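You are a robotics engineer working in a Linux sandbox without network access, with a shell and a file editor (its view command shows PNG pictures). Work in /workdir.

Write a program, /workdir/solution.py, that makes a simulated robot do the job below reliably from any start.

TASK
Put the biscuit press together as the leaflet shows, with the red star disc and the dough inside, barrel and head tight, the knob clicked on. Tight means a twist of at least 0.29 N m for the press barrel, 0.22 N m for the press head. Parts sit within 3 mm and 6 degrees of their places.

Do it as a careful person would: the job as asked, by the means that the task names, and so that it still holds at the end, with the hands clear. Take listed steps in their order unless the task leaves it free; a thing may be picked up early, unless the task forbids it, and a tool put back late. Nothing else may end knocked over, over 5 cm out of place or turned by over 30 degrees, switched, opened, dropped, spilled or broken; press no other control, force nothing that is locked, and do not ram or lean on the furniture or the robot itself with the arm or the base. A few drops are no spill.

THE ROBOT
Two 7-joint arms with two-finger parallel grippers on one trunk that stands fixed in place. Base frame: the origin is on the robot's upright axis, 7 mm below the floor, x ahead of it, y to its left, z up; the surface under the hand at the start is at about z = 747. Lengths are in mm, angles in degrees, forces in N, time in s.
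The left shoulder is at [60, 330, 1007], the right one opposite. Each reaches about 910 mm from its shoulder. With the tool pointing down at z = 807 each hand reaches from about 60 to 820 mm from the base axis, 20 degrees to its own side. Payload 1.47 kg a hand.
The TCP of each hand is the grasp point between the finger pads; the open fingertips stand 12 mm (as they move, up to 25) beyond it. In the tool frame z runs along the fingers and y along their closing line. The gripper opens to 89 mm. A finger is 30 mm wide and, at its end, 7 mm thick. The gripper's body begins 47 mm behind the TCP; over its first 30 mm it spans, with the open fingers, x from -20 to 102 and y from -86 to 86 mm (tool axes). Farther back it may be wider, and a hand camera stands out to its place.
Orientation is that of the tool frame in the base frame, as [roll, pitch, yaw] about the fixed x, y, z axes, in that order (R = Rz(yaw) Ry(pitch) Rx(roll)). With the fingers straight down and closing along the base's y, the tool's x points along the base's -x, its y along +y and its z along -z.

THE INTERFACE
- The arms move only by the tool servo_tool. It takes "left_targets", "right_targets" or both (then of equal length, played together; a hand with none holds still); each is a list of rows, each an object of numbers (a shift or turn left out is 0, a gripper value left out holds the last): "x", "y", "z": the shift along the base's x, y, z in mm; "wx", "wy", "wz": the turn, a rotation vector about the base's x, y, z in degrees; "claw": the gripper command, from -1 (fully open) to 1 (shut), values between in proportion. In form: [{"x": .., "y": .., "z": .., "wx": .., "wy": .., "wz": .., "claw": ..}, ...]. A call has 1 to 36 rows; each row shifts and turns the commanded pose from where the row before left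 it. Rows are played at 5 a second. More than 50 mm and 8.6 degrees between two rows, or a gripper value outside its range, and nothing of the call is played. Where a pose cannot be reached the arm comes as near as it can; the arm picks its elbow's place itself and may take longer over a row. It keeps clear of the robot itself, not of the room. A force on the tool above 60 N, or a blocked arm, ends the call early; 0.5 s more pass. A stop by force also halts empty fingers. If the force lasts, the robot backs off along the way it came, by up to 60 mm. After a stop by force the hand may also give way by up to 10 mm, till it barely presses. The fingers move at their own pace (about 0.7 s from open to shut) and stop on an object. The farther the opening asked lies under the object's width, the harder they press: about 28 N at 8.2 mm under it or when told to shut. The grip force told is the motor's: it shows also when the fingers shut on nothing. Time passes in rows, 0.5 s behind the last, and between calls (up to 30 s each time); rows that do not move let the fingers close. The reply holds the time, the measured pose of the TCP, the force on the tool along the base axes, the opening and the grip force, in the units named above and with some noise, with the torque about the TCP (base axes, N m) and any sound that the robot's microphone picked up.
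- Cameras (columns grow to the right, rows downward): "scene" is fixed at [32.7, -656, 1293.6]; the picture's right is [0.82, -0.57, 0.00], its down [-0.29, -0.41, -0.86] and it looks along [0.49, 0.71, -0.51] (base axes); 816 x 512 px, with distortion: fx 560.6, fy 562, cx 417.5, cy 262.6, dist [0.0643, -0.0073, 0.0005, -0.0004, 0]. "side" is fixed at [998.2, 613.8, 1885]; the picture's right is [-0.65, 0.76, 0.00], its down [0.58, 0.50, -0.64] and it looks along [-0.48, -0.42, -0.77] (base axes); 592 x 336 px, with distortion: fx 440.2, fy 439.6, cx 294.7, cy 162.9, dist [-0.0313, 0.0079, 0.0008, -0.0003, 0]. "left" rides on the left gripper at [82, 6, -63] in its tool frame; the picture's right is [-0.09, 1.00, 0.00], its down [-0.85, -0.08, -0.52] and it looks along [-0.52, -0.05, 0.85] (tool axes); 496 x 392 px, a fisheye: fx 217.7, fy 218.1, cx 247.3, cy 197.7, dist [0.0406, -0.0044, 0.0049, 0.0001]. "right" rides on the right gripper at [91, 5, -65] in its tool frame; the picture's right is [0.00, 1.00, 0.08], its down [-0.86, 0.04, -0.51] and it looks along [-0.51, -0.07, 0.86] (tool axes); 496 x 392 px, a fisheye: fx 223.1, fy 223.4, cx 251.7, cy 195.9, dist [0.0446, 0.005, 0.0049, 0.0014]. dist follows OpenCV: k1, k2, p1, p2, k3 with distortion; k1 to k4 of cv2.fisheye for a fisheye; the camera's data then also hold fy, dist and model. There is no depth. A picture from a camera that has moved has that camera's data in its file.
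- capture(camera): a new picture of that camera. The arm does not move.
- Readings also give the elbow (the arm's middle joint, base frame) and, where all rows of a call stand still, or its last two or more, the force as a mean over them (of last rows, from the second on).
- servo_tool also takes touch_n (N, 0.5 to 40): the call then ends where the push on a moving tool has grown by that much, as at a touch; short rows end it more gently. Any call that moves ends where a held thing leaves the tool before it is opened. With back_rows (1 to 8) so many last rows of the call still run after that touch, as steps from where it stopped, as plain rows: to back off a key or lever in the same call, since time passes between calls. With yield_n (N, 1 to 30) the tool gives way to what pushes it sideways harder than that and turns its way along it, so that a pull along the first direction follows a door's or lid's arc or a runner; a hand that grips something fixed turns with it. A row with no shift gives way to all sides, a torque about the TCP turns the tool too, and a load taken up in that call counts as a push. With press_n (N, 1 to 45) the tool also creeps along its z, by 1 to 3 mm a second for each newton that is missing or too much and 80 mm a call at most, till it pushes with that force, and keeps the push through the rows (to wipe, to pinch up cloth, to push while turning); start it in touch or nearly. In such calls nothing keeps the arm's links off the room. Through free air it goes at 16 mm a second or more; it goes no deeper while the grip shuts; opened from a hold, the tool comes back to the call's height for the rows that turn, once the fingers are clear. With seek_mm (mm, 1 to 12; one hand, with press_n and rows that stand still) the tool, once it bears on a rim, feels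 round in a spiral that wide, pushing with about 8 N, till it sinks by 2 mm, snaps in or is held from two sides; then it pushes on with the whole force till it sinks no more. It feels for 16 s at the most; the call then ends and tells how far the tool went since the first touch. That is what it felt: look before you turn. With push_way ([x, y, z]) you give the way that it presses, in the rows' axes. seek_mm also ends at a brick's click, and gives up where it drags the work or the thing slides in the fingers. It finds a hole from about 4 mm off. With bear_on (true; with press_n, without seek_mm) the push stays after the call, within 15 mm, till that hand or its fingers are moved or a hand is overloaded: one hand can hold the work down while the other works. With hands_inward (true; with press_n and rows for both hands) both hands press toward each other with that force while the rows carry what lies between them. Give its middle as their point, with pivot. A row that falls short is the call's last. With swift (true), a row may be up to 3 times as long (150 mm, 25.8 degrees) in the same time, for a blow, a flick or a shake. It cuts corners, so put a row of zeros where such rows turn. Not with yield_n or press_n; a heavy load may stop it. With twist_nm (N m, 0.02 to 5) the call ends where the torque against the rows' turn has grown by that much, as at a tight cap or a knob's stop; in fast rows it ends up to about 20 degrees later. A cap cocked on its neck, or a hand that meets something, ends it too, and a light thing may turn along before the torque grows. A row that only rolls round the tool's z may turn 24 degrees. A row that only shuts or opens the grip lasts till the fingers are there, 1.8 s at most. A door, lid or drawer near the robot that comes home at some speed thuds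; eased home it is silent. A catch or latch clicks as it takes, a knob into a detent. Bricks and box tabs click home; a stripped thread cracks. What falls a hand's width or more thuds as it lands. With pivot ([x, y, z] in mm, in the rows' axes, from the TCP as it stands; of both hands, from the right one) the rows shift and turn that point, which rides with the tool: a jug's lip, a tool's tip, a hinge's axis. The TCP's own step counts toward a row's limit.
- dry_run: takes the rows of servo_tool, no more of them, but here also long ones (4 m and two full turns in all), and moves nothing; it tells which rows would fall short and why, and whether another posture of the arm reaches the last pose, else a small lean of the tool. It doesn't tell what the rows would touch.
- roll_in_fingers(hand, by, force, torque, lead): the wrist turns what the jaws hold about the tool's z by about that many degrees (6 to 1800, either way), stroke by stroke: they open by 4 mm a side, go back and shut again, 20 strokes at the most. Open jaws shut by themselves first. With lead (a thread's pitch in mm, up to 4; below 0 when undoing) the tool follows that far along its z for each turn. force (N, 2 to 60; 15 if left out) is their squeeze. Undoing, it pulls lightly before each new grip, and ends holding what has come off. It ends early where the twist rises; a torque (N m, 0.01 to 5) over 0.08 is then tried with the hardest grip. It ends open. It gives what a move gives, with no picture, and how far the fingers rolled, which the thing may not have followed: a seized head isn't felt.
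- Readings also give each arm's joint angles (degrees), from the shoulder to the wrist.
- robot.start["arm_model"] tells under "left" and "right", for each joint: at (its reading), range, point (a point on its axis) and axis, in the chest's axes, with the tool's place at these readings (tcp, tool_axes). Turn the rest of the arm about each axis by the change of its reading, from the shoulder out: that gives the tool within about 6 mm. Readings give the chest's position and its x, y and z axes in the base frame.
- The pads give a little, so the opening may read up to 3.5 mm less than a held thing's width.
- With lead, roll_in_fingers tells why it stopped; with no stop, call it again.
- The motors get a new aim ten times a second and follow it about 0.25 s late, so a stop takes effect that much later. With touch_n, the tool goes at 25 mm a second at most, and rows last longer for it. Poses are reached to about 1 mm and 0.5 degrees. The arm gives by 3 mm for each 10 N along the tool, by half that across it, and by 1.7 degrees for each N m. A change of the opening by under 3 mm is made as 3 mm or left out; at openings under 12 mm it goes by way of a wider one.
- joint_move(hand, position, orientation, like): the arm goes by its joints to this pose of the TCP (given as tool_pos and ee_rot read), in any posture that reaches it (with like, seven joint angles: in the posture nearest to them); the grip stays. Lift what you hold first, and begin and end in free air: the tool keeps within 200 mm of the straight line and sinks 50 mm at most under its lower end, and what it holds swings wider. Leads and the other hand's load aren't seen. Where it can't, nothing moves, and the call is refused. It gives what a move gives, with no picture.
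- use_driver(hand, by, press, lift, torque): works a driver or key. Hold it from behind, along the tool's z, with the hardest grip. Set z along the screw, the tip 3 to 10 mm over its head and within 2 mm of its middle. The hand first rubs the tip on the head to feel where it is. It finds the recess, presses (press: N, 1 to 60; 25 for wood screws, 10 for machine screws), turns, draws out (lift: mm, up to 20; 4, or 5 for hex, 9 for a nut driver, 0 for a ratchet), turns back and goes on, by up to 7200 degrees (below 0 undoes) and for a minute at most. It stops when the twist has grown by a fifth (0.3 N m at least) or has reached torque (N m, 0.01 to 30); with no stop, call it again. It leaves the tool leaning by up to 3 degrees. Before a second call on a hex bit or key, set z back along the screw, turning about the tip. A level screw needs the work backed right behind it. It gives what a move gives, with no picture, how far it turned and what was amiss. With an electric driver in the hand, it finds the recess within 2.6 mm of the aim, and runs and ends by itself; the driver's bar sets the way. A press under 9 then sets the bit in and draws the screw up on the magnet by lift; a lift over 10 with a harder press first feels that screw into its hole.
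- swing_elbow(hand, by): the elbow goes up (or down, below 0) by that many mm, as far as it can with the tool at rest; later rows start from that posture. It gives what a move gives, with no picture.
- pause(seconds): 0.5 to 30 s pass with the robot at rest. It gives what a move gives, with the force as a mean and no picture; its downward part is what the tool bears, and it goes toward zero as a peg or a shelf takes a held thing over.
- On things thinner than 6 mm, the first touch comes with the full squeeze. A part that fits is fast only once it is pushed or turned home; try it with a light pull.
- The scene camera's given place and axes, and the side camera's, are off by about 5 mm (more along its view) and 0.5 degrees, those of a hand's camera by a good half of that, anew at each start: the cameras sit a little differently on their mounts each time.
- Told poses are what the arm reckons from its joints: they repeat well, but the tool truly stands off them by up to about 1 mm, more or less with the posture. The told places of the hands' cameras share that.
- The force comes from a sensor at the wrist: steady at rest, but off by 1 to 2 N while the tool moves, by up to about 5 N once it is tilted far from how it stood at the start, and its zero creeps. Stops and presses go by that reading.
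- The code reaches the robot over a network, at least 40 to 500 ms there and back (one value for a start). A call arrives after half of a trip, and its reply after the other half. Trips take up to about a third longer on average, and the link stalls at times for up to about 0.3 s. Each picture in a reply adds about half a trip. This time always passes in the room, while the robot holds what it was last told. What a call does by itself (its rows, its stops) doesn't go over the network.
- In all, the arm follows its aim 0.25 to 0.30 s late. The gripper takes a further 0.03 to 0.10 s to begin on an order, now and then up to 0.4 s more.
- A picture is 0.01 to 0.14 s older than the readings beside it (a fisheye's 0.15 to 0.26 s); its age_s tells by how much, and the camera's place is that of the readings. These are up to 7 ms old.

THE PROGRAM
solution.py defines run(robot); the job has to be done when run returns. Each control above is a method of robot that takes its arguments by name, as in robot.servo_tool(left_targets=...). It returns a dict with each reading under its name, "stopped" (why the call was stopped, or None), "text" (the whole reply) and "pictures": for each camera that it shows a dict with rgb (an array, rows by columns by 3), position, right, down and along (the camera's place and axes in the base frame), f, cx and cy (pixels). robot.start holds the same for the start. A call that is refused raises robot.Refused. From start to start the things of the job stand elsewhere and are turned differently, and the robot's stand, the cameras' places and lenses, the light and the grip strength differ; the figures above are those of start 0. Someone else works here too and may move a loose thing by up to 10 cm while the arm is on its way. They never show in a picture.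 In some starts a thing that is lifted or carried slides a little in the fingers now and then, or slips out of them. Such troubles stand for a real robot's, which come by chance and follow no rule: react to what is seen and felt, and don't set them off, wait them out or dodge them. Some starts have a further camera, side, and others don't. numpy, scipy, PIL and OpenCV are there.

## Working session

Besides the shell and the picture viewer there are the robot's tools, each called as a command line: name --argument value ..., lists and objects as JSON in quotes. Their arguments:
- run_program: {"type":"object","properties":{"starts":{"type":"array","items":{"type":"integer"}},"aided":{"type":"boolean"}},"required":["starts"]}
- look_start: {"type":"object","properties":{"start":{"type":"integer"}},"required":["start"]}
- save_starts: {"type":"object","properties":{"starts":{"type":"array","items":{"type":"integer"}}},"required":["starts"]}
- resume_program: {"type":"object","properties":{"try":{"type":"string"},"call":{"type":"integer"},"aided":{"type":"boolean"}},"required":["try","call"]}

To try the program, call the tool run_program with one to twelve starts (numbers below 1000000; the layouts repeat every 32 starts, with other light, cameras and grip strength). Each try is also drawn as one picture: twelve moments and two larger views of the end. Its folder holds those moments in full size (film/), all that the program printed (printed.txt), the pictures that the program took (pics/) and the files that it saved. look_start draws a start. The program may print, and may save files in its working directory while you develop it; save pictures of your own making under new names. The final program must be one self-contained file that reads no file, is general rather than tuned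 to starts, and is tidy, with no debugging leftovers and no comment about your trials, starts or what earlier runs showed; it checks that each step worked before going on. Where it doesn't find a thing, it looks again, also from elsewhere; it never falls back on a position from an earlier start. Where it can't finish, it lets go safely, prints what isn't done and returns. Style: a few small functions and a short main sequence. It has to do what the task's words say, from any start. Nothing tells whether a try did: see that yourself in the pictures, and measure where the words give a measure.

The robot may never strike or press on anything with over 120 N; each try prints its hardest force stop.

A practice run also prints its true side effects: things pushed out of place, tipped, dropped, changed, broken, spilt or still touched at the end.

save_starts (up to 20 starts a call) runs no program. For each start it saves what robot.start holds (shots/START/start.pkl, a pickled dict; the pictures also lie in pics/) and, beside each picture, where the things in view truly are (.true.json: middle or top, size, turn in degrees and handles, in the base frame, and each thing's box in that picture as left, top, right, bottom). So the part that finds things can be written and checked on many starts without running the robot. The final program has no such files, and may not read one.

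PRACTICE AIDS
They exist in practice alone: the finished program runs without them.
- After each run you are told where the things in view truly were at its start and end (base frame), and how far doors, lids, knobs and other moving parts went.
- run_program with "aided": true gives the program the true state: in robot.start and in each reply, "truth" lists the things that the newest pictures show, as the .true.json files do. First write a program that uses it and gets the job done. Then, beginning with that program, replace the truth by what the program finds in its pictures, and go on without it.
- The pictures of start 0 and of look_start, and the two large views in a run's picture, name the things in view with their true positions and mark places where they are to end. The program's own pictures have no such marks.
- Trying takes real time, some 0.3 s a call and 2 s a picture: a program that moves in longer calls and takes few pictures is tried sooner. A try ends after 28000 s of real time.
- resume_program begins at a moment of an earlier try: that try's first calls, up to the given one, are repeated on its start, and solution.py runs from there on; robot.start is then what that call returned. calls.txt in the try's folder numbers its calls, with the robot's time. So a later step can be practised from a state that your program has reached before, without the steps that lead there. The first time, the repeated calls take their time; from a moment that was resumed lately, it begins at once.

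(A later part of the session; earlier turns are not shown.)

```bash
cd /workdir && wc -l src/*.py && cat src/a_geometry.py src/b_vision.py
```

```text
  271 src/a_geometry.py
  271 src/b_vision.py
  116 src/c_scene.py
  228 src/d_arm.py
  528 src/e_steps.py
 1414 total
"""Puts the biscuit press together with two arms.

The hand cameras calibrate themselves on the table top and find each part by its
outline. Grasps are chosen by their clearance. The left hand steadies the press
while the right one screws, and holds the rod while the knob is clicked on.
Lengths are in mm and angles in degrees.
"""
from collections import namedtuple
from copy import copy
from itertools import combinations, product

import cv2
import numpy as np
from scipy.ndimage import maximum_filter1d
from scipy.optimize import least_squares
from scipy.spatial.transform import Rotation

UP = np.array([0.0, 0.0, 1.0])
LEVEL = np.diag([1.0, 1.0, 0.0])
SIDES = {"left": 1, "right": -1}
STILL = {"z": 0}
RANDOM = np.random.default_rng(0)

# A thing's middle and axis; a hand's TCP and its axes as columns.
Pose = namedtuple("Pose", "at axis")
Tool = namedtuple("Tool", "at axes")
# A way to set a hand, with its openings on the way there and on the thing.
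Option = namedtuple("Option", "cost tool openings")


class Setback(Exception):
    """Something went wrong that a new attempt may mend."""


class Slipped(Setback):
    """The held part has left the fingers."""


class Unfinished(Exception):
    """A step that could not be done."""


# ---------------------------------------------------------------- geometry

def length(v):
    return np.linalg.norm(v, axis=-1)


def unit(v):
    return v / (length(v)[..., None] + 1e-9)


def turn(axis, degrees):
    return cv2.Rodrigues(np.radians(degrees) * np.asarray(axis, float))[0]


def heading(azimuth, tilt=90):
    """The direction that is tilted from the vertical toward an azimuth."""
    a, t = np.broadcast_arrays(np.radians(azimuth), np.radians(tilt))
    return np.stack([np.cos(a) * np.sin(t), np.sin(a) * np.sin(t), np.cos(t)], -1)


def azimuth_of(v):
    return np.degrees(np.arctan2(v[1], v[0]))


def angle(a, b):
    return np.degrees(np.arccos(np.clip(a @ b, -1, 1)))


def hand_axes(azimuth, lean=0):
    """Fingers down with the camera toward azimuth; lean lowers the camera's side."""
    return turn(UP, azimuth) @ turn([0, 1, 0], lean) @ np.diag([1.0, -1.0, -1.0])


def hand_azimuth(axes):
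    """How far a hand is turned about the vertical, whichever way it leans."""
    return azimuth_of([axes[0, 0] - axes[1, 1], axes[1, 0] + axes[0, 1]])


def between(start, end):
    """The rotation vector that takes one set of axes to another."""
    return Rotation.from_matrix(end @ start.T).as_rotvec(True)


def shifted(tool, x=0, y=0, z=0):
    """The hand's pose moved along its own axes."""
    return Tool(tool.at + tool.axes @ [x, y, z], tool.axes)


def in_hand(tool, pose, ends=1):
    """A gripped part's pose in the tool frame; of two like ends, the one nearer the hand is its top."""
    at, axis = np.array([pose.at - tool.at, pose.axis]) @ tool.axes * [1, 0, 1]
    return Pose(at, unit(-axis if ends == 2 and axis[2] > 0 else axis))


def in_room(tool, held):
    return Pose(tool.at + tool.axes @ held.at, tool.axes @ held.axis)


def can_stand(held):
    return angle(held.axis, -UP) < 70


def holding(held, at, azimuth, tilt=0):
    """The hand's pose in which its load is upright, or tilted that far, with its middle at a point."""
    lean = np.degrees(np.arctan2(-held.axis[0], -held.axis[2]))
    axes = hand_axes(azimuth, lean - np.copysign(tilt, lean))
    return Tool(at - axes @ held.at, axes)


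def grid(xs, ys, zs):
    return np.stack(np.meshgrid(xs, ys, zs, indexing="ij"), -1).reshape(-1, 3).astype(float)


def fingertip(opening):
    """How far the fingertips stand beyond the TCP."""
    return np.sqrt(55 ** 2 - ((opening - 18) / 2) ** 2) - 29.8


def hand_boxes(opening):
    """The hand as boxes in the tool frame: [box, axis, (low, high)]."""
    tip, pad = fingertip(opening), opening / 2
    finger = np.array([[-15, 15, pad, pad + 7, tip - 10, tip],
                       [-15, 15, pad, pad + 13, tip - 45, tip - 10],
                       [-18, 18, pad + 3, pad + 50, -100, tip - 47]])
    other = finger[:, [0, 1, 3, 2, 4, 5]] * [1, 1, -1, -1, 1, 1]
    body = [[-22, 30, -52, 52, -80, -47], [-37, 37, -52, 52, -150, -80],
            [-56, -35, -16, 16, -115, -80], [-48, 48, -48, 48, -290, -150],
            [30, 100, -18, 18, -95, -62], [100, 112, -18, 18, -95, -76]]
    return np.r_[finger, other, body].reshape(-1, 3, 2)


def corners(boxes):
    return np.array([list(product(*box)) for box in boxes])


# ------------------------------------------------------------------ shapes

class Round:
    """A part made of drums (radius, bottom, top) along its axis.

    Further rims are (radius, height, facing): they show from the side that is
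    tilted so far from the axis, outward. Edges are rows of point, tangent and
    the normals of the two faces that meet there.
    """

    def __init__(self, height, drums, rims=(), bevel=0.0, clear=False):
        self.nominal, self.bevel, self.clear = (height, drums, rims), bevel, clear
        self.squash = 1.0
        self.resize(1.0)

    def resize(self, scale):
        height, drums, rims = self.nominal
        self.drums = (np.array(drums) - [0, height / 2, height / 2]) * scale
        self.rims = [(r * scale, (z - height / 2) * scale, facing, facing) for r, z, facing in rims]
        for r, bottom, top in self.drums:
            self.rims += [(r - self.bevel, bottom + self.bevel, 180, 0 if self.clear else 90),
                          (r - self.bevel, top - self.bevel, 0, 180 if self.clear else 90)]
        self.radius, self.height = self.drums[:, 0].max(), height * scale

    def frames(self, axes, toward_eye=(0.6, 0.7, -0.4)):
        across = unit(np.cross(axes, toward_eye))
        return np.stack([np.cross(across, axes), across, axes], -2)

    def edges(self, spacing, eye_distance):
        rows = []
        for r, z, first, second in self.rims:
            around = np.linspace(0, 360, max(8, int(6.3 * r / spacing)), endpoint=False)
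            rows.append(np.stack([heading(around) * r + UP * z, heading(around + 90),
                                  heading(around, first), heading(around, second)], 1))
        for r, bottom, top in self.drums:
            flank = r / np.sqrt(max(1 - (r / eye_distance) ** 2, 0.7))
            heights = np.linspace(bottom, top, int((top - bottom - 4) / spacing + 2.5))[1:-1]
            rows += [[[[0, side * flank, z], UP, [1, 0, 0], [1, 0, 0]]]
                     for z in heights for side in (-1, 1)]
        return np.concatenate(rows) * [1, self.squash, 1]

    def surface(self, pose):
        points = [heading(np.linspace(0, 360, int(r) + 4, endpoint=False)) * r * share + UP * z
                  for r, bottom, top in self.drums
                  for z in np.linspace(bottom, top, int((top - bottom) / 7) + 2)
                  for share in ((1, 0.5) if z == top else (1,))]
        return pose.at + np.concatenate(points) @ self.frames(pose.axis)


class Stack(Round):
    """Round shapes on one axis, each given with the height of its middle."""

    def __init__(self, layers):
        self.squash = 1.0
        self.drums = np.concatenate([shape.drums + [0, height, height] for shape, height in layers])
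        self.rims = [(r, z + height, *facings) for shape, height in layers for r, z, *facings in shape.rims]


class Panel:
    """A rectangle with a level width, which is its axis, that rises at a slope."""

    def __init__(self, width, depth, slope):
        self.width, self.rise = width, heading(0, 90 - slope) * depth

    def frames(self, axes, toward_eye=None):
        return np.stack([np.cross(axes, UP), axes, np.broadcast_to(UP, axes.shape)], -2)

    def edges(self, spacing, eye_distance):
        wide = np.array([0, self.width, 0])
        return np.array([[a * side + b * step, unit(b), UP, UP]
                         for a, b in ((wide, self.rise), (self.rise, wide)) for side in (-0.5, 0.5)
                         for step in np.linspace(-0.47, 0.47, int(length(b) / spacing / 4))])

    def surface(self, pose):
        steps = grid(np.linspace(-0.5, 0.5, 40), np.linspace(-0.5, 0.5, int(self.width / 7)), [0])
        return pose.at + (steps[:, :1] * self.rise + steps * [0, self.width, 0]) @ self.frames(pose.axis)


# hand: who fetches the part.  seat: its bottom's height in the finished press.
# entry: how far it has to sink past the top of what takes it before it is let go.
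# width, grips: where the jaws take it, as (lean of the hand against its axis, distance
# under its top, fingertips beyond that point), best first.  ends: 2 if they look alike.
# rests: (tilt, height of its middle) of the ways it can lie besides standing.
# tint: bounds of log(red / green), log(green / blue) and log(blue / blue around it),
# on the ring mark (radius, height over its middle).
Part = namedtuple("Part", "name hand shape seat entry width grips ends rests tint mark")
ANY = (-9, 9)
GREY, RED = ((-0.2, 0.15), (-0.2, 0.15)), ((0.5, 9), ANY, ANY)
FOOT = Part("foot ring", None, Round(26.8, [(28, 0, 26.8)], [(22.8, 26.8, 0), (15.5, 10.5, -25), (15.5, 0, 180)]),
            seat=0, entry=0, width=55, grips=((0, 9, 10), (0, 5, 5), (40, 8, 1)), ends=1,
            rests=((180, 13.4), (90, 28)), tint=GREY + ((-9, 0.1),), mark=(20, 0))
DISC = Part("star disc", "left", Round(3, [(22.5, 0, 3)]),
            seat=11, entry=-12, width=45, grips=((0, 1.5, 3.5), (0, 1.5, 1)), ends=2,
            rests=((0, 15.5),), tint=RED, mark=(19.5, 1))
SEAL = Part("sealing ring", "left", Round(4, [(22.5, 0.6, 3.4)], [(18.3, 2, 0)]),
            seat=14, entry=-12, width=45, grips=((0, 2, 4), (0, 2, 1.5)), ends=2,
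            rests=((0, 14),), tint=((-9, -0.14), (-9, -0.1), ANY), mark=(20.5, 1))
BARREL = Part("barrel", "left", Round(101.5, [(22.5, 0, 101.5)], [(22.5, 7.5, 90), (22.5, 94, 90)], clear=True),
              seat=18, entry=1.1, width=45, grips=((50, 28, 8), (60, 28, 8), (40, 28, 4), (60, 45, 5), (0, 10, 10)),
              ends=2, rests=((90, 22.5),), tint=((-0.2, 0.05), (-0.2, 0.05), (-0.1, 9)), mark=(8, 0))
DOUGH = Part("dough", "left", Round(53, [(17.3, 3, 50)], [(14.3, 0, 180), (14.3, 53, 0)]),
             seat=14, entry=10, width=35, grips=((0, 8, 10), (50, 21, 4), (60, 21, 4), (25, 10, 8)), ends=2,
             rests=((90, 17.5),), tint=((0, 0.25), (0.2, 0.9), ANY), mark=(6, 18))
PLUNGER = Part("plunger", "right", Round(102.5, [(19.1, 0, 11), (4.3, 11, 102.5)], bevel=0.2),
               seat=67, entry=12, width=8.6, grips=((0, 9, 10), (60, 52, 1), (25, 12, 8), (60, 52, -2)), ends=1,
               rests=((99, 12.3),), tint=GREY + ((0, 9),), mark=(12, -44))
HEAD = Part("head", "right", Round(17.3, [(27.6, 0, 17.3)], [(4.6, 17, 0), (4.6, 14.5, 215)] * 3 + [(22.8, 0, 180)]),
            seat=107.5, entry=40, width=55, grips=((0, 8, 5), (0, 6, 3), (40, 8, 2)), ends=1,
            rests=((25, 19), (180, 8.7), (90, 27.6)), tint=GREY + (ANY,), mark=(16, 8))
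COLLAR = Part("collar", "right", Round(15.3, [(10.8, 0, 15.3)], [(4.6, 15.3, 0)], bevel=0.2),
              seat=125, entry=20, width=21, grips=((0, 7, 4), (0, 5, 3), (55, 8, -1)), ends=2,
              rests=((90, 10.8),), tint=GREY + ((-9, -0.2),), mark=(4, 0))
KNOB = Part("knob", "right", Round(28, [(18.9, 13, 24)], [(9.7, 0, 125)]),
            seat=159.5, entry=3.5, width=38, grips=((0, 7, 8), (15, 7, 6), (30, 7, 4)), ends=1,
            rests=((59, 15.8), (180, 14), (80, 22)), tint=RED, mark=(8, 7))
INNER = DISC, SEAL, DOUGH

# The upper ends of the plunger and the barrel, by which they are told in the press.
ROD = PLUNGER._replace(shape=Round(24, [(4.3, 0, 24)], bevel=0.4), seat=145.5)
TUBE = BARREL._replace(shape=Round(70, [(22.5, 0, 70)], [(22.5, 62.5, 90)]), seat=49.5)

# The most telling parts are looked for first.
PARTS = DISC, KNOB, SEAL, DOUGH, FOOT, HEAD, COLLAR, PLUNGER, BARREL
ROUGH_TABLE, BOARD_HEIGHT, LEAFLET_HEIGHT = 747, 15, 136.5
BOARDS = [Panel(183 * scale, 260 * scale, 0) for scale in (0.965, 1, 1.035)]
LEAFLET = Panel(420, 297, 60)
SEEN = 0.35
PROBES = np.r_[[UP * 0], heading(np.arange(0, 360, 60)) * 1.4, heading(np.arange(30, 390, 45)) * 2.7]

# The left hand's poses for a survey: x, y, height, the camera's azimuth and a lean about y.
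SURVEY = ((450, 370, 240, 90, 0), (500, 130, 240, 90, 0), (540, 280, 240, 0, 0), (500, 130, 240, -90, 0),
          (450, 420, 240, -90, 0), (640, 380, 320, -90, -25), (600, 130, 320, -60, -30), (620, 280, 320, 90, -15))


# ------------------------------------------------------------------ vision

def blur(image, sigma):
    return cv2.GaussianBlur(image, (0, 0), sigma) if sigma else image


def sample(image, u, v):
    return cv2.remap(image, u, v, cv2.INTER_LINEAR)


class View:
    """A picture of a hand camera, with the pose that the hand had."""

    def __init__(self, picture, hand, tool, opening):
        self.picture, self.hand, self.tool, self.white = picture, hand, tool, 0
        self.rgb = np.asarray(picture["rgb"], np.float32)
        self.eye = np.array(picture["position"], float)
        self.axes = np.array([picture[k] for k in ("right", "down", "along")], float)
        rows, columns = np.indices(self.rgb.shape[:2])
        self.free = (np.hypot(columns - picture["cx"], rows - picture["cy"]) < 240).astype(np.float32)
        for box in corners(hand_boxes(opening)[:7]):
            self.hide(tool.at + box @ tool.axes.T)
        self.fields = {}

    def correct(self, error, white):
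        """Applies the camera's mounting error (shift and turn in the tool frame) and colour cast."""
        self.white = white
        self.eye = self.eye + self.tool.axes @ error[:3]
        self.axes = self.axes @ turn(self.tool.axes @ error[3:], 1).T

    def lens(self, x, y, z):
        p = self.picture
        off = np.sqrt(x * x + y * y) + 1e-6
        theta = np.arctan2(off, z)
        k1, k2, k3, k4 = map(float, p["dist"])
        t = theta * theta
        gain = theta / off * (1 + t * (k1 + t * (k2 + t * (k3 + t * k4))))
        return x * gain * float(p["f"]) + float(p["cx"]), y * gain * float(p["fy"]) + float(p["cy"])

    def pixels(self, points):
        return self.lens(*np.moveaxis((points - self.eye) @ self.axes.T, -1, 0).astype(np.float32))

    def hide(self, points):
        outline = cv2.convexHull(np.stack(self.pixels(points), -1).astype(np.int32))
        cv2.fillConvexPoly(self.free, outline, 0)
        cv2.polylines(self.free, [outline], True, 0, 5)
        self.fields = {}

    def field(self, sigma):
        """Edge strength against its surroundings, at twice the edge's angle, and the mask."""
        if sigma not in self.fields:
            smooth = blur(self.rgb, 0.7)
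            gx, gy = cv2.Scharr(smooth, -1, 1, 0) / 32, cv2.Scharr(smooth, -1, 0, 1) / 32
            size = np.sqrt((gx * gx + gy * gy).sum(2)) + 1e-3
            weight = self.free / (size * (blur(size, 2.5) + np.median(size) + 0.3))
            layers = (gy * gy - gx * gx).sum(2) * weight, -2 * (gx * gy).sum(2) * weight, self.free
            self.fields[sigma] = blur(np.dstack(layers), sigma)
        return self.fields[sigma]

    def match(self, shape, poses, spacing, sigma):
        """For each pose, the summed support of its visible edges, and their weight."""
        toward_eye = self.eye - poses.at
        frames = shape.frames(poses.axis, toward_eye)
        eye = np.einsum("nij,nj->ni", frames, toward_eye).astype(np.float32)
        edges = shape.edges(spacing, np.median(length(eye[:, :2])) + 1).astype(np.float32)
        at, along, first, second = edges.transpose(1, 0, 2)
        seen = (eye @ first.T >= (at * first).sum(1)) | (eye @ second.T >= (at * second).sum(1))
        basis = (frames @ self.axes.T).transpose(2, 0, 1).astype(np.float32, order="C")
        points = basis @ at.T - (self.axes @ toward_eye.T).astype(np.float32)[..., None]
        u, v = self.lens(*points)
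        du, dv = np.subtract(self.lens(*(points + basis @ along.T * 0.3)), (u, v))
        found = sample(self.field(sigma), u, v)
        step = np.sqrt(du * du + dv * dv) + 1e-6
        support = (found[..., 0] * (du * du - dv * dv) + found[..., 1] * 2 * du * dv) / step
        return (support * seen).sum(1), (found[..., 2] * step * seen).sum(1)

    def sees(self, points):
        u, v = self.pixels(points)
        rows, columns = self.free.shape
        inside = (u > 0) & (v > 0) & (u < columns - 1) & (v < rows - 1)
        return inside & (self.free[(v * inside).astype(int), (u * inside).astype(int)] > 0)

    def colours(self, points):
        """White-balanced log colours at a table of points, masked where unseen."""
        logs = np.log(sample(blur(self.rgb, 0.7), *self.pixels(points)) + 4) - self.white
        return np.ma.array(logs, mask=np.repeat(~self.sees(points)[..., None], 3, -1))

    def features(self, height):
        """Rays to marks on the table, and their descriptors as seen from straight above."""
        steps = np.arange(-480, 480, 1.3)
        plane = grid(self.eye[0] + steps, self.eye[1] + steps, [height]).reshape(len(steps), -1, 3)
        grey = np.log(self.rgb.mean(2) + 8)
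        grey = np.clip(128 + 250 * (grey - blur(grey, 12)), 0, 255).astype(np.uint8)
        flat = cv2.remap(grey, *self.pixels(plane), cv2.INTER_CUBIC)
        sift = cv2.SIFT_create(1200, contrastThreshold=0.02, enable_precise_upscale=True)
        mask = cv2.erode(self.sees(plane).astype(np.uint8), np.ones((13, 13)))
        marks = list({mark.pt: mark for mark in sift.detect(flat, mask)}.values())
        for mark in marks:
            mark.angle = 0
        marks, descriptors = sift.compute(flat, marks)
        offsets = np.array([mark.pt[::-1] for mark in marks]) * 1.3 + steps[0]
        return unit(np.c_[offsets, np.full(len(marks), height - self.eye[2])]), descriptors


def calibrate(views, rough_height):
    """The table's height and both cameras' mounting errors, from marks seen twice."""
    marks = [view.features(rough_height) for view in views]
    pairs = [((i, j), (marks[i][0][best.queryIdx], marks[j][0][best.trainIdx]))
             for i, j in combinations(range(len(views)), 2)
             for best, second in cv2.BFMatcher().knnMatch(marks[i][1], marks[j][1], k=2)
             if best.distance < 0.7 * second.distance]
    which, rays = map(np.array, zip(*pairs))
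    eyes, tools = np.array([v.eye for v in views]), np.array([v.tool.axes for v in views])
    hands = [int(view.hand == "right") for view in views]

    def sights(x, used):
        shift, twist = np.einsum("vij,vkj->kvi", tools, x[:12].reshape(2, 2, 3)[hands])
        return (eyes + shift)[which[used]], rays[used] + np.cross(np.radians(twist)[which[used]], rays[used])

    def crossings(x, used):
        eye, ray = sights(x, used)
        normal, base = np.cross(ray[:, 0], ray[:, 1]), eye[:, 1] - eye[:, 0]
        reach = (np.cross(base, ray[:, 1]) * normal).sum(1) / length(normal) ** 2
        return (base * unit(normal)).sum(1), eye[:, 0, 2] + ray[:, 0, 2] * reach

    def misses(x, used):
        eye, ray = sights(x, used)
        hit = eye + ray * ((x[12] - eye[..., 2]) / ray[..., 2])[..., None]
        return (hit[:, 0, :2] - hit[:, 1, :2]).ravel()

    def solve(residuals, x):
        prior = np.r_[np.tile([0.3, 0.3, 0.3, 3, 3, 3], 2), 0]
        return least_squares(lambda y: np.r_[residuals(y), y * prior], x, loss="cauchy").x

    used = np.flatnonzero(length(np.cross(rays[:, 0], rays[:, 1])) > 0.25)
    gaps, heights = crossings(np.zeros(13), used)
    used = used[(abs(gaps) < 12) & (abs(heights - rough_height) < 45)]
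    x = solve(lambda y: crossings(y, used)[0], np.zeros(13))
    heights = crossings(x, used)[1]
    x[12] = max(rough_height + np.arange(-30, 30, 0.5), key=lambda z: (
        (abs(heights - z) < 2).sum() + 0.7 * (abs(heights - z - BOARD_HEIGHT) < 2).sum()))
    used = used[abs(heights - x[12]) < 4]
    x = solve(lambda y: misses(y, used), x)
    return x[12], {"left": x[:6], "right": x[6:12]}


def support(shape, poses, views, spacing=4, sigma=0):
    """How well the pictures show a shape's outline in each of many poses."""
    total, weight = np.zeros((2, len(poses.at)))
    in_all_views = isinstance(shape, (Panel, Stack)) or np.ptp(poses.at, axis=0).max() < 60 and len(views) < 3
    for view in views:
        distance = length(poses.at - view.eye)
        near = np.flatnonzero((view.sees(poses.at) & (distance < 520)) | in_all_views)
        for start in range(0, len(near), 1000):
            some = near[start:start + 1000]
            found, count = view.match(shape, Pose(poses.at[some], poses.axis[some]), spacing, sigma)
            total[some] += found * spacing * 300 / distance[some]
            weight[some] += count * spacing * 300 / distance[some]
    return total / (weight + (250 if isinstance(shape, Stack) else 50))


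def refine(shape, poses, views, shift, tilt, rounds=10, tries=120, spacing=3):
    """Improves poses by a shrinking random search; shift and tilt (numbers or matrices) are its first spreads."""
    at, axis = np.atleast_2d(poses.at), np.atleast_2d(poses.axis)
    pixel = min(length(at - view.eye).mean() / view.picture["f"] for view in views)
    each = np.arange(len(at))
    for spread in 0.7 ** np.arange(rounds):
        noise = RANDOM.normal(size=(2, len(at), tries, 3)) * np.linspace(0, spread * 1.5, tries)[:, None]
        at, axis = at[:, None] + noise[0].dot(shift), unit(axis[:, None] + noise[1].dot(np.radians(tilt)))
        sigma = min(round(spread * np.max(shift) / min(pixel, 1.5) * 0.7), 3)
        scores = support(shape, Pose(at.reshape(-1, 3), axis.reshape(-1, 3)), views, spacing, sigma)
        best = scores.reshape(-1, tries).argmax(1)
        at, axis = at[each, best], axis[each, best]
    return Pose(at, axis), support(shape, Pose(at, axis), views, 2)


def peaks(poses, scores, count, apart=12):
    """The best poses that do not lie in the same place, and their scores."""
    order, chosen = np.argsort(-scores)[:4000], []
    while len(order) and len(chosen) < count:
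        chosen.append(order[0])
        order = order[length(poses.at[order] - poses.at[order[0]]) > apart]
    return Pose(poses.at[chosen], poses.axis[chosen]), scores[chosen]


def every_pose(places, axes):
    return Pose(np.repeat(places, len(axes), 0), np.tile(axes, (len(places), 1)))


def tints(part, poses, views):
    ring = heading(np.arange(0, 360, 30))
    on = poses.at[:, None] + (ring * part.mark[0] + UP * part.mark[1]) @ part.shape.frames(poses.axis)
    around = on.mean(1, keepdims=True) + ring * (part.shape.radius + 22)
    seen = []
    for view in views:
        colour, ground = (np.ma.median(view.colours(points), 1) for points in (on, around))
        seen.append(np.ma.column_stack([-np.diff(colour), colour[:, 2] - ground[:, 2]]))
    return np.ma.median(np.ma.stack(seen), 0).filled(0)


def off_colour(part, poses, views):
    tint = tints(part, poses, views)
    return abs(tint - np.clip(tint, *np.transpose(part.tint))).sum(1)


def off_balance(part, poses, table):
    """A penalty for tilts at which the part cannot rest, and for a knob that would stand in mid-air."""
    tilts = angle(poses.axis, UP)[:, None] - ([0] + [tilt for tilt, _ in part.rests])
    gaps = poses.at[:, 2:] - part.shape.height / 2 - table - [0, BOARD_HEIGHT]
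    afloat = np.maximum(abs(gaps).min(1) - 3, 0) * (abs(poses.axis[:, 2]) > 0.9) * (part is KNOB)
    return np.maximum(abs(tilts).min(1) - 13, 0) / 40 + afloat / 10


def on_a_line(shape, poses, views):
    """A penalty for matches that go on to both sides, as those with a straight edge do."""
    beside = poses.at[:, None] + heading(np.arange(0, 360, 3)) * max(shape.height, 2 * shape.radius)
    scores = support(shape, Pose(beside.reshape(-1, 3), np.repeat(poses.axis, 120, 0)), views, 6, 1)
    return scores.reshape(-1, 2, 60).min(1).max(1)


def best_fit(shape, guess, views, shift, tilt):
    """The best (score, pose) near a guess."""
    poses, scores = refine(shape, every_pose([guess.at], [guess.axis] * 3), views, shift, tilt)
    return scores.max(), Pose(poses.at[scores.argmax()], poses.axis[scores.argmax()])


def confirm(part, guess, views, spread=2.5, least=SEEN):
    """The part's exact pose near a guess, upright if in doubt, or None if it is not there."""
    score, pose = best_fit(part.shape, guess, views, spread, 2 * spread)
    if abs(pose.axis[2]) > 0.8:
        upright_score, upright_pose = best_fit(part.shape, Pose(guess.at, UP * np.sign(pose.axis[2])), views, spread, 0)
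        if upright_score > score * (0.94 if part.shape.height > 40 else 0.85):
            pose = upright_pose
    return pose if score > least else None


def search(part, places, views):
    """The best (score, pose) of a part that rests on one of these places."""
    shape, likely = part.shape, []

    def doubts(poses):
        return 2 * off_colour(part, poses, views) + off_balance(part, poses, places[:, 2].min())

    for tilt, middle in ((0, shape.height / 2),) + part.rests:
        turns = np.arange(0, 360 / part.ends if tilt % 180 else 1, 12 if shape.height > 60 else 24)
        poses = every_pose(places + UP * middle, heading(turns, tilt))
        poses, scores = peaks(poses, support(shape, poses, views, max(4, shape.radius / 2.2), 2), 400, 5)
        likely.append(peaks(poses, scores - off_colour(part, poses, views), 40 if tilt % 180 else 15, 9)[0])
    poses, scores = refine(shape, Pose(*map(np.concatenate, zip(*likely))), views, 4, 8, 6, 40, 4)
    best = np.argsort(doubts(poses) + on_a_line(shape, poses, views) - scores)[:8]
    poses, scores = refine(shape, Pose(poses.at[best], poses.axis[best]), views, 2, 5, 7)
    scores -= doubts(poses) + on_a_line(shape, poses, views)
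    return scores.max(), Pose(poses.at[scores.argmax()], poses.axis[scores.argmax()])


def find_panel(panels, places, azimuths, views):
    """Which of some panels the pictures show, and its pose."""
    poses, found = every_pose(places, heading(azimuths)), []
    poses, _ = peaks(poses, support(panels[len(panels) // 2], poses, views, 10, 3), 10)
    for panel in panels:
        fits, scores = refine(panel, poses, views, 5 * LEVEL, 2 * LEVEL, 6, 40)
        found += [(score, panel, Pose(at, axis)) for score, at, axis in zip(scores, *fits)]
    return max(found, key=lambda entry: entry[0])[1:]


def colour_cast(points, views):
    """The mean tint of a grey surface."""
    colours = np.ma.concatenate([view.colours(points[None])[0] for view in views])
    return np.ma.median(colours - colours[:, 1:2], 0).data
```

```bash
cd /workdir && cat src/c_scene.py src/d_arm.py
```

```text
# ------------------------------------------------------------------- scene

class Scene:
    """What the cameras have shown: the table, the fixtures, the loose parts and the press."""

    def __init__(self, views):
        own = {hand: [view for view in views if view.hand == hand] for hand in SIDES}
        self.table, self.errors = calibrate(views, ROUGH_TABLE)
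        self.whites = {hand: colour_cast(self.area(420, 800, -500, 500), own[hand]) for hand in SIDES}
        self.adjust(views)
        self.leaflet = find_panel([LEAFLET], self.area(600, 980, -350, 400, LEAFLET_HEIGHT),
                                  np.arange(65, 116, 2.5), views)[1]
        boards = [find_panel(BOARDS, self.area(320, 750, 60, 560, BOARD_HEIGHT) * [1, side, 1],
                             np.arange(30, 151, 4), own[hand]) for hand, side in SIDES.items()]
        self.boards = [pose for _, pose in boards]
        self.loose, self.built, self.spares, self.press = {}, [], [], None
        self.ends = {part: part.ends for part in PARTS}  # 1 once it is known which end goes down
        self.lift = {BARREL.name: 6, HEAD.name: 7}  # how far parts stand over their seats for now
        for part in PARTS:
            self.search(part, own.get(part.hand, views))
        self.resize(max(np.arange(0.94, 1.06, 0.01), key=lambda scale: self.agreement(scale, views)))
        self.fixtures = [panel.surface(pose) for panel, pose in boards + [(LEAFLET, self.leaflet)]]
        self.fixtures += self.rack()

    def area(self, near, far, right, left, height=0, step=10):
        return grid(np.arange(near, far, step), np.arange(right, left, step), [self.table + height])

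    def adjust(self, views):
        for view in views:
            view.correct(self.errors[view.hand], self.whites[view.hand])
        return views

    def resize(self, scale):
        self.scale = scale
        for part in PARTS + (ROD, TUBE):
            part.shape.resize(scale)

    def agreement(self, scale, views):
        self.resize(scale)
        return sum(refine(part.shape, pose, views, 0.7, 1, 4, 60)[1][0] for part, pose in self.loose.items())

    def rack(self):
        """The other two discs, and the bars under the discs and the sealing ring."""
        row, disc, seal = self.boards[0].axis, self.loose[DISC].at, self.loose[SEAL].at
        self.spares = [disc - row * 58, disc + row * 58]
        bar = np.outer(np.arange(-30, 31, 3), row) - UP * 4
        return [DISC.shape.surface(Pose(at, UP)) for at in self.spares] + [disc + bar, seal + bar]

    def search(self, part, views):
        """Looks for a part on all free places of the table and the boards, and tells how well it was seen."""
        places = self.area(230, 880, self.boards[1].at[1] - 300, self.boards[0].at[1] + 300, step=6)
        local = (places - self.leaflet.at) @ LEAFLET.frames(self.leaflet.axis).T
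        places = places[(local[:, 0] < -75) | (abs(local[:, 1]) > LEAFLET.width / 2)]
        taken = [pose.at for other, pose in self.loose.items() if other is not part] + self.spares
        for at in taken + [self.press] * bool(self.built and part not in INNER):
            places = places[length((places - at)[:, :2]) > 25]
        on_boards = [places[(abs((places - board.at) @ BOARDS[0].frames(board.axis).T) < [110, 150, 30]).all(1)]
                     + UP * BOARD_HEIGHT for board in self.boards]
        score, (at, axis) = search(part, np.concatenate([places] + on_boards), views)
        reverse = part is BARREL and part in self.loose and axis @ self.loose[part].axis < 0
        self.loose[part] = Pose(at, -axis if reverse else axis)
        return score

    def locate(self, views, trust):
        """How well and where the pictures show the press; its last place has a head start of trust."""
        shown = [ROD if part is PLUNGER else part for part in self.built if part not in INNER]
        outline = Stack([(part.shape, self.seat(part).at[2] - self.table) for part in shown])
        steps = np.arange(-114, 115, 3)
        poses = every_pose(self.press + grid(steps, steps, [0]), [UP])
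        poses, _ = peaks(poses, support(outline, poses, views, 5, 1) + trust * (length(poses.at - self.press) < 5), 6, 5)
        poses, scores = refine(outline, poses, views, 1.5 * LEVEL, 0, 7, 60)
        best = np.argmax(scores + trust * (length(poses.at - self.press) < 12))
        return scores[best], poses.at[best]

    def seat(self, part):
        """A part's pose in the press."""
        bottom = part.seat * self.scale + self.lift.get(part.name, 0)
        return Pose(self.press + UP * (bottom + part.shape.height / 2), UP)

    def top(self, part):
        return self.seat(part).at + UP * part.shape.height / 2

    def obstacles(self, *ignored):
        things = list(self.loose.items()) + [(part, self.seat(part)) for part in self.built]
        return self.fixtures + [part.shape.surface(pose) for part, pose in things if part not in ignored]

    def is_free(self, place, radius, *ignored):
        return all(length((points - place)[:, :2]).min() > radius for points in self.obstacles(*ignored))

    def gaps(self, tool, boxes, obstacles):
        """The hand's distances from the table, from the unseen room at the side and from each obstacle."""
        hull = tool.at + corners(boxes) @ tool.axes.T
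        gaps = [hull[..., 2].min() - self.table, self.boards[0].at[1] + 280 - hull[..., 1].max()]
        for points in obstacles:
            local = (points - tool.at) @ tool.axes
            local = local[((local > boxes.min((0, 2)) - 30) & (local < boxes.max((0, 2)) + 30)).all(1), None]
            gaps.append(np.maximum(boxes[..., 0] - local, local - boxes[..., 1]).max(2).min(initial=30))
        return np.array(gaps)

    def rises(self, arm, tools):
        """How far each of some poses must be raised for the hand and its load to pass freely."""
        obstacles, boxes = self.obstacles(), arm.boxes()
        return [next((rise for rise in range(0, 200, 10) if self.gaps(arm.raised(tool, rise), boxes, obstacles).min() > 18),
                     200) for tool in tools]

    def choose(self, arm, options, *ignored, margin=-1):
        """The roomiest of some options that the arm can reach, if any."""
        obstacles, ranked = self.obstacles(*ignored), []
        for option in options:
            gaps = self.gaps(option.tool, np.concatenate(list(map(hand_boxes, option.openings))), obstacles) - margin
            if gaps.min() > 0:
                ranked.append(option._replace(cost=option.cost + arm.strain(option.tool) + 10 * np.exp(-gaps / 2.5).sum()))
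        ranked.sort(key=lambda option: option.cost)
        return next((option for option in ranked if arm.posture(option.tool) is not None), None)


# --------------------------------------------------------------------- arm

def claw(opening):
    return {"claw": float(1 - 2 * np.clip(opening, 0, 89) / 89)}


def rows_for(shift, rotation, step):
    count = int(max(length(shift) / step, length(rotation) / 8.4)) + 1
    return [dict(zip(("x", "y", "z", "wx", "wy", "wz"), map(float, np.r_[shift, rotation] / count)))] * count


class Arm:
    """One arm with its gripper and camera. Both arms share the latest readings."""

    def __init__(self, robot, hand, readings):
        self.robot, self.hand, self.side, self.readings = robot, hand, SIDES[hand], readings
        self.model = {key: np.array(value, float) for key, value in robot.start["arm_model"][hand].items()}
        self.chest = np.array(robot.start["chest position"], float)
        self.shoulder = self.chest + self.model["point"][0]
        self.limits = self.model["range"].T + [[12, 50, 12, 12, 12, 12, 8], [-12, -12, -12, 2, -12, -12, -8]]
        self.lens = (robot.start["pictures"][hand]["position"] - self.tool.at) @ self.tool.axes
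        self.other = self.part = self.width = self.held = self.taken_at = None
        self.busy = False  # whether it grips the press

    def read(self, name):
        return np.array(self.readings[f"{self.hand}_{name}"], float)

    @property
    def tool(self):
        return Tool(self.read("tool_pos"), Rotation.from_euler("xyz", self.read("ee_rot"), True).as_matrix())

    def boxes(self):
        """The hand and its load as boxes in the tool frame."""
        if not self.part:
            return hand_boxes(self.read("opening"))
        load = self.part.shape.surface(self.held)
        return np.r_[hand_boxes(self.read("opening")), [np.c_[load.min(0), load.max(0)]]]

    def wrist(self, tool):
        """Where the wrist is from the shoulder, as seen from above."""
        return LEVEL @ (shifted(tool, z=-247).at - self.shoulder)

    def bearing(self, tool):
        """The wrist's direction from the shoulder, and the hand's turn against it."""
        facing = azimuth_of(self.wrist(tool))
        return facing, (hand_azimuth(tool.axes) - facing + 180) % 360 - 180

    def strain(self, tool):
        """A cost for folding the arm up, and for turning the wrist or the camera away from its own side."""
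        folded = max(280 - length(self.wrist(tool)), 0)
        return folded / 30 + tool.axes @ [-0.5, 0, 1] @ heading(self.side * 75)

    def within(self, tool, near, far):
        """The pose moved till the wrist is between two distances from the shoulder."""
        out = self.wrist(tool)
        return Tool(tool.at + unit(out) * np.clip(length(out), near, far) - out, tool.axes)

    def raised(self, tool, rise):
        """The pose moved up, and a little away from the leaflet and the walls."""
        way = np.array([-0.3, -0.3 * np.tanh(tool.at[1] / 300), 1])
        return self.within(Tool(tool.at + way * rise, tool.axes), 215, np.inf)

    def overhead(self, tool):
        """The pose moved up into free air, where the arm reaches easily."""
        x, y, z = self.within(tool, 320, 590).at
        return Tool(np.array([min(x, 580), y, max(z, ROUGH_TABLE + 285)]), tool.axes)

    def forward(self, joints):
        """The hand's pose at these joint angles, and the joints' points and axes."""
        turned, moved, points, axes = np.eye(3), self.chest, [], []
        for point, axis, change in zip(self.model["point"], unit(self.model["axis"]), joints - self.model["at"]):
            points.append(moved + turned @ point)
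            axes.append(turned @ axis)
            turned = turned @ turn(axis, change)
            moved = points[-1] - turned @ point
        tool = Tool(moved + turned @ self.model["tcp"], turned @ self.model["tool_axes"].T)
        return tool, np.array(points), np.array(axes)

    def posture(self, goal):
        """Joint angles for a pose, with the elbow up and inside their limits, or None."""
        facing, twist = np.multiply(self.bearing(goal), self.model["axis"][0, 2])
        joints = np.array([facing, 10, 0, 80, 0, 70, -twist])
        for step in range(40):
            tool, points, axes = self.forward(joints)
            error = np.r_[(goal.at - tool.at) / 300, cv2.Rodrigues(goal.axes @ tool.axes.T)[0][:, 0]]
            if step >= 25 and abs(error).max() < 1e-3:
                return joints
            slopes = np.r_[np.cross(axes, tool.at - points).T / 300, axes.T]
            inverse = slopes.T @ np.linalg.inv(slopes @ slopes.T + 1e-3 * np.eye(6))
            elbow_up = (np.eye(7) - inverse @ slopes)[:, 2] * -joints[2] / 2
            change = np.degrees(inverse @ error) + elbow_up * (step < 25)
            joints = np.clip(joints + change * 25 / max(abs(change).max(), 25), *self.limits)
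        return None

    def call(self, control, **arguments):
        """Runs a control and tells whether it was stopped."""
        reply = control(**arguments)
        self.readings.update(reply)
        if self.part and "left the tool" in (reply["stopped"] or ""):
            self.check_load()
            raise Setback("it shifted in the fingers")
        return bool(reply["stopped"])

    def wait(self, seconds):
        self.readings.update(self.robot.pause(seconds=seconds))

    def play(self, rows, **options):
        return any(self.call(self.robot.servo_tool, **{f"{self.hand}_targets": rows[start:start + 36]}, **options)
                   for start in range(0, len(rows), 36))

    def move(self, *points, step=48, **options):
        """Goes straight from point to point, in rows no longer than step."""
        rows = []
        for way in np.diff([self.tool.at, *points], axis=0):
            rows += rows_for(way, np.zeros(3), step) + [STILL]
        stopped = self.play(rows, **options)
        if stopped and not options:
            raise Setback("the hand met something on its way")
        return stopped

    def follow(self, *tools):
        """Goes smoothly through some poses."""
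        rows = []
        for start, end in zip((self.tool,) + tools, tools):
            rows += rows_for(end.at - start.at, between(start.axes, end.axes), 35)
        if self.play(rows + [STILL]):
            raise Setback("the hand met something on its way")

    def way_to(self, goal):
        """Poses on the straight line to a goal, turning round the side on which the wrist has room."""
        start = self.tool
        spin = sum(self.bearing(goal)) - sum(self.bearing(start))
        lean = between(start.axes, turn(UP, -spin) @ goal.axes)
        count = int(max(length(goal.at - start.at) / 28, np.hypot(spin, length(lean)) / 7)) + 1
        return [Tool(start.at + (goal.at - start.at) * share, turn(UP, spin * share) @ turn(lean, share) @ start.axes)
                for share in np.linspace(0, 1, count + 1)]

    def feel(self, at, force=2.5):
        """Goes slowly to a point, and tells whether it touched something before."""
        return self.move(at, step=3, touch_n=force)

    def jaws(self, opening):
        if opening < 89 or self.read("opening") < 88:
            self.play([claw(opening), STILL])

    def grip(self, width, soft=False):
        """Shuts the jaws, on a soft thing just a little, and tells whether they hold something of that width."""
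        self.width = width
        self.jaws(width - 3.5 if soft else 0)
        if soft:
            self.wait(2)
        return self.is_gripping()

    def is_gripping(self):
        for _ in range(4):
            if self.read("gripper_force") > 0.6:
                return -8 < self.read("opening") - self.width < 4
            self.wait(0.7)
        return False

    def check_load(self):
        self.wait(0.7)
        if not self.is_gripping():
            self.part = None
            raise Slipped("it slipped from the fingers")

    def take(self, tool, width):
        """Goes gently to a pose at the press and grips there."""
        self.busy = True
        if self.feel(tool.at, 5) or not self.grip(width):
            self.release()
            raise Setback("the fingers did not get round it")

    def release(self, back=50):
        self.part, self.busy = None, False
        self.jaws(self.read("opening") + 13)
        self.move(shifted(self.tool, z=-back).at, step=25)

    def swing(self, goal):
        joints = self.posture(goal)
        turns = Rotation.from_matrix(goal.axes).as_euler("xyz", True)
        like = {} if joints is None else {"like": joints.tolist()}
        try:
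            self.call(self.robot.joint_move, hand=self.hand, position=goal.at.tolist(), orientation=turns.tolist(), **like)
        except self.robot.Refused as refusal:
            raise Setback(f"the arm cannot go there ({refusal})") from None

    def is_folded_back(self, goal):
        """Whether the wrist is bent the other way than a pose needs it."""
        joints = self.posture(goal) if self.read("joint angles")[5] < 0 else None
        return joints is not None and joints[5] > 30

    def travel(self, goal):
        """Goes to a pose from above: directly if it is a short shift, else by way of free air."""
        start = self.tool
        if length((goal.at - start.at)[:2]) > 130 or abs(goal.axes - start.axes).max() > 0.3 or self.is_folded_back(goal):
            self.move(self.overhead(start).at)
            self.swing(self.overhead(goal))
        if length(between(self.tool.axes, goal.axes)) > 0.4:
            self.follow(Tool(self.tool.at, goal.axes))
        drop = self.tool.at[2] - goal.at[2]
        if length(goal.at - self.tool.at) > 1:
            self.move(self.tool.at - UP * drop if drop < 0 else goal.at + UP * min(drop, 90), goal.at)

    def park(self):
        self.travel(Tool(np.array([380, self.side * 380, ROUGH_TABLE + 330]), hand_axes(0)))

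    def look(self):
        self.wait(0.5)
        picture = self.robot.capture(camera=self.hand)["pictures"][self.hand]
        return View(picture, self.hand, self.tool, self.read("opening"))

    def hide_load(self, view):
        if self.part:
            view.hide(self.part.shape.surface(in_room(self.tool, self.held)))

    def survey(self, lowest=0):
        """Pictures of this arm's half of the table from all round."""
        views = []
        for x, y, height, azimuth, lean in SURVEY:
            axes = turn([0, 1, 0], lean) @ hand_axes(self.side * azimuth)
            self.swing(Tool(np.array([x, self.side * y, ROUGH_TABLE + max(height, lowest)], float), axes))
            views.append(self.look())
        self.park()
        return views
```

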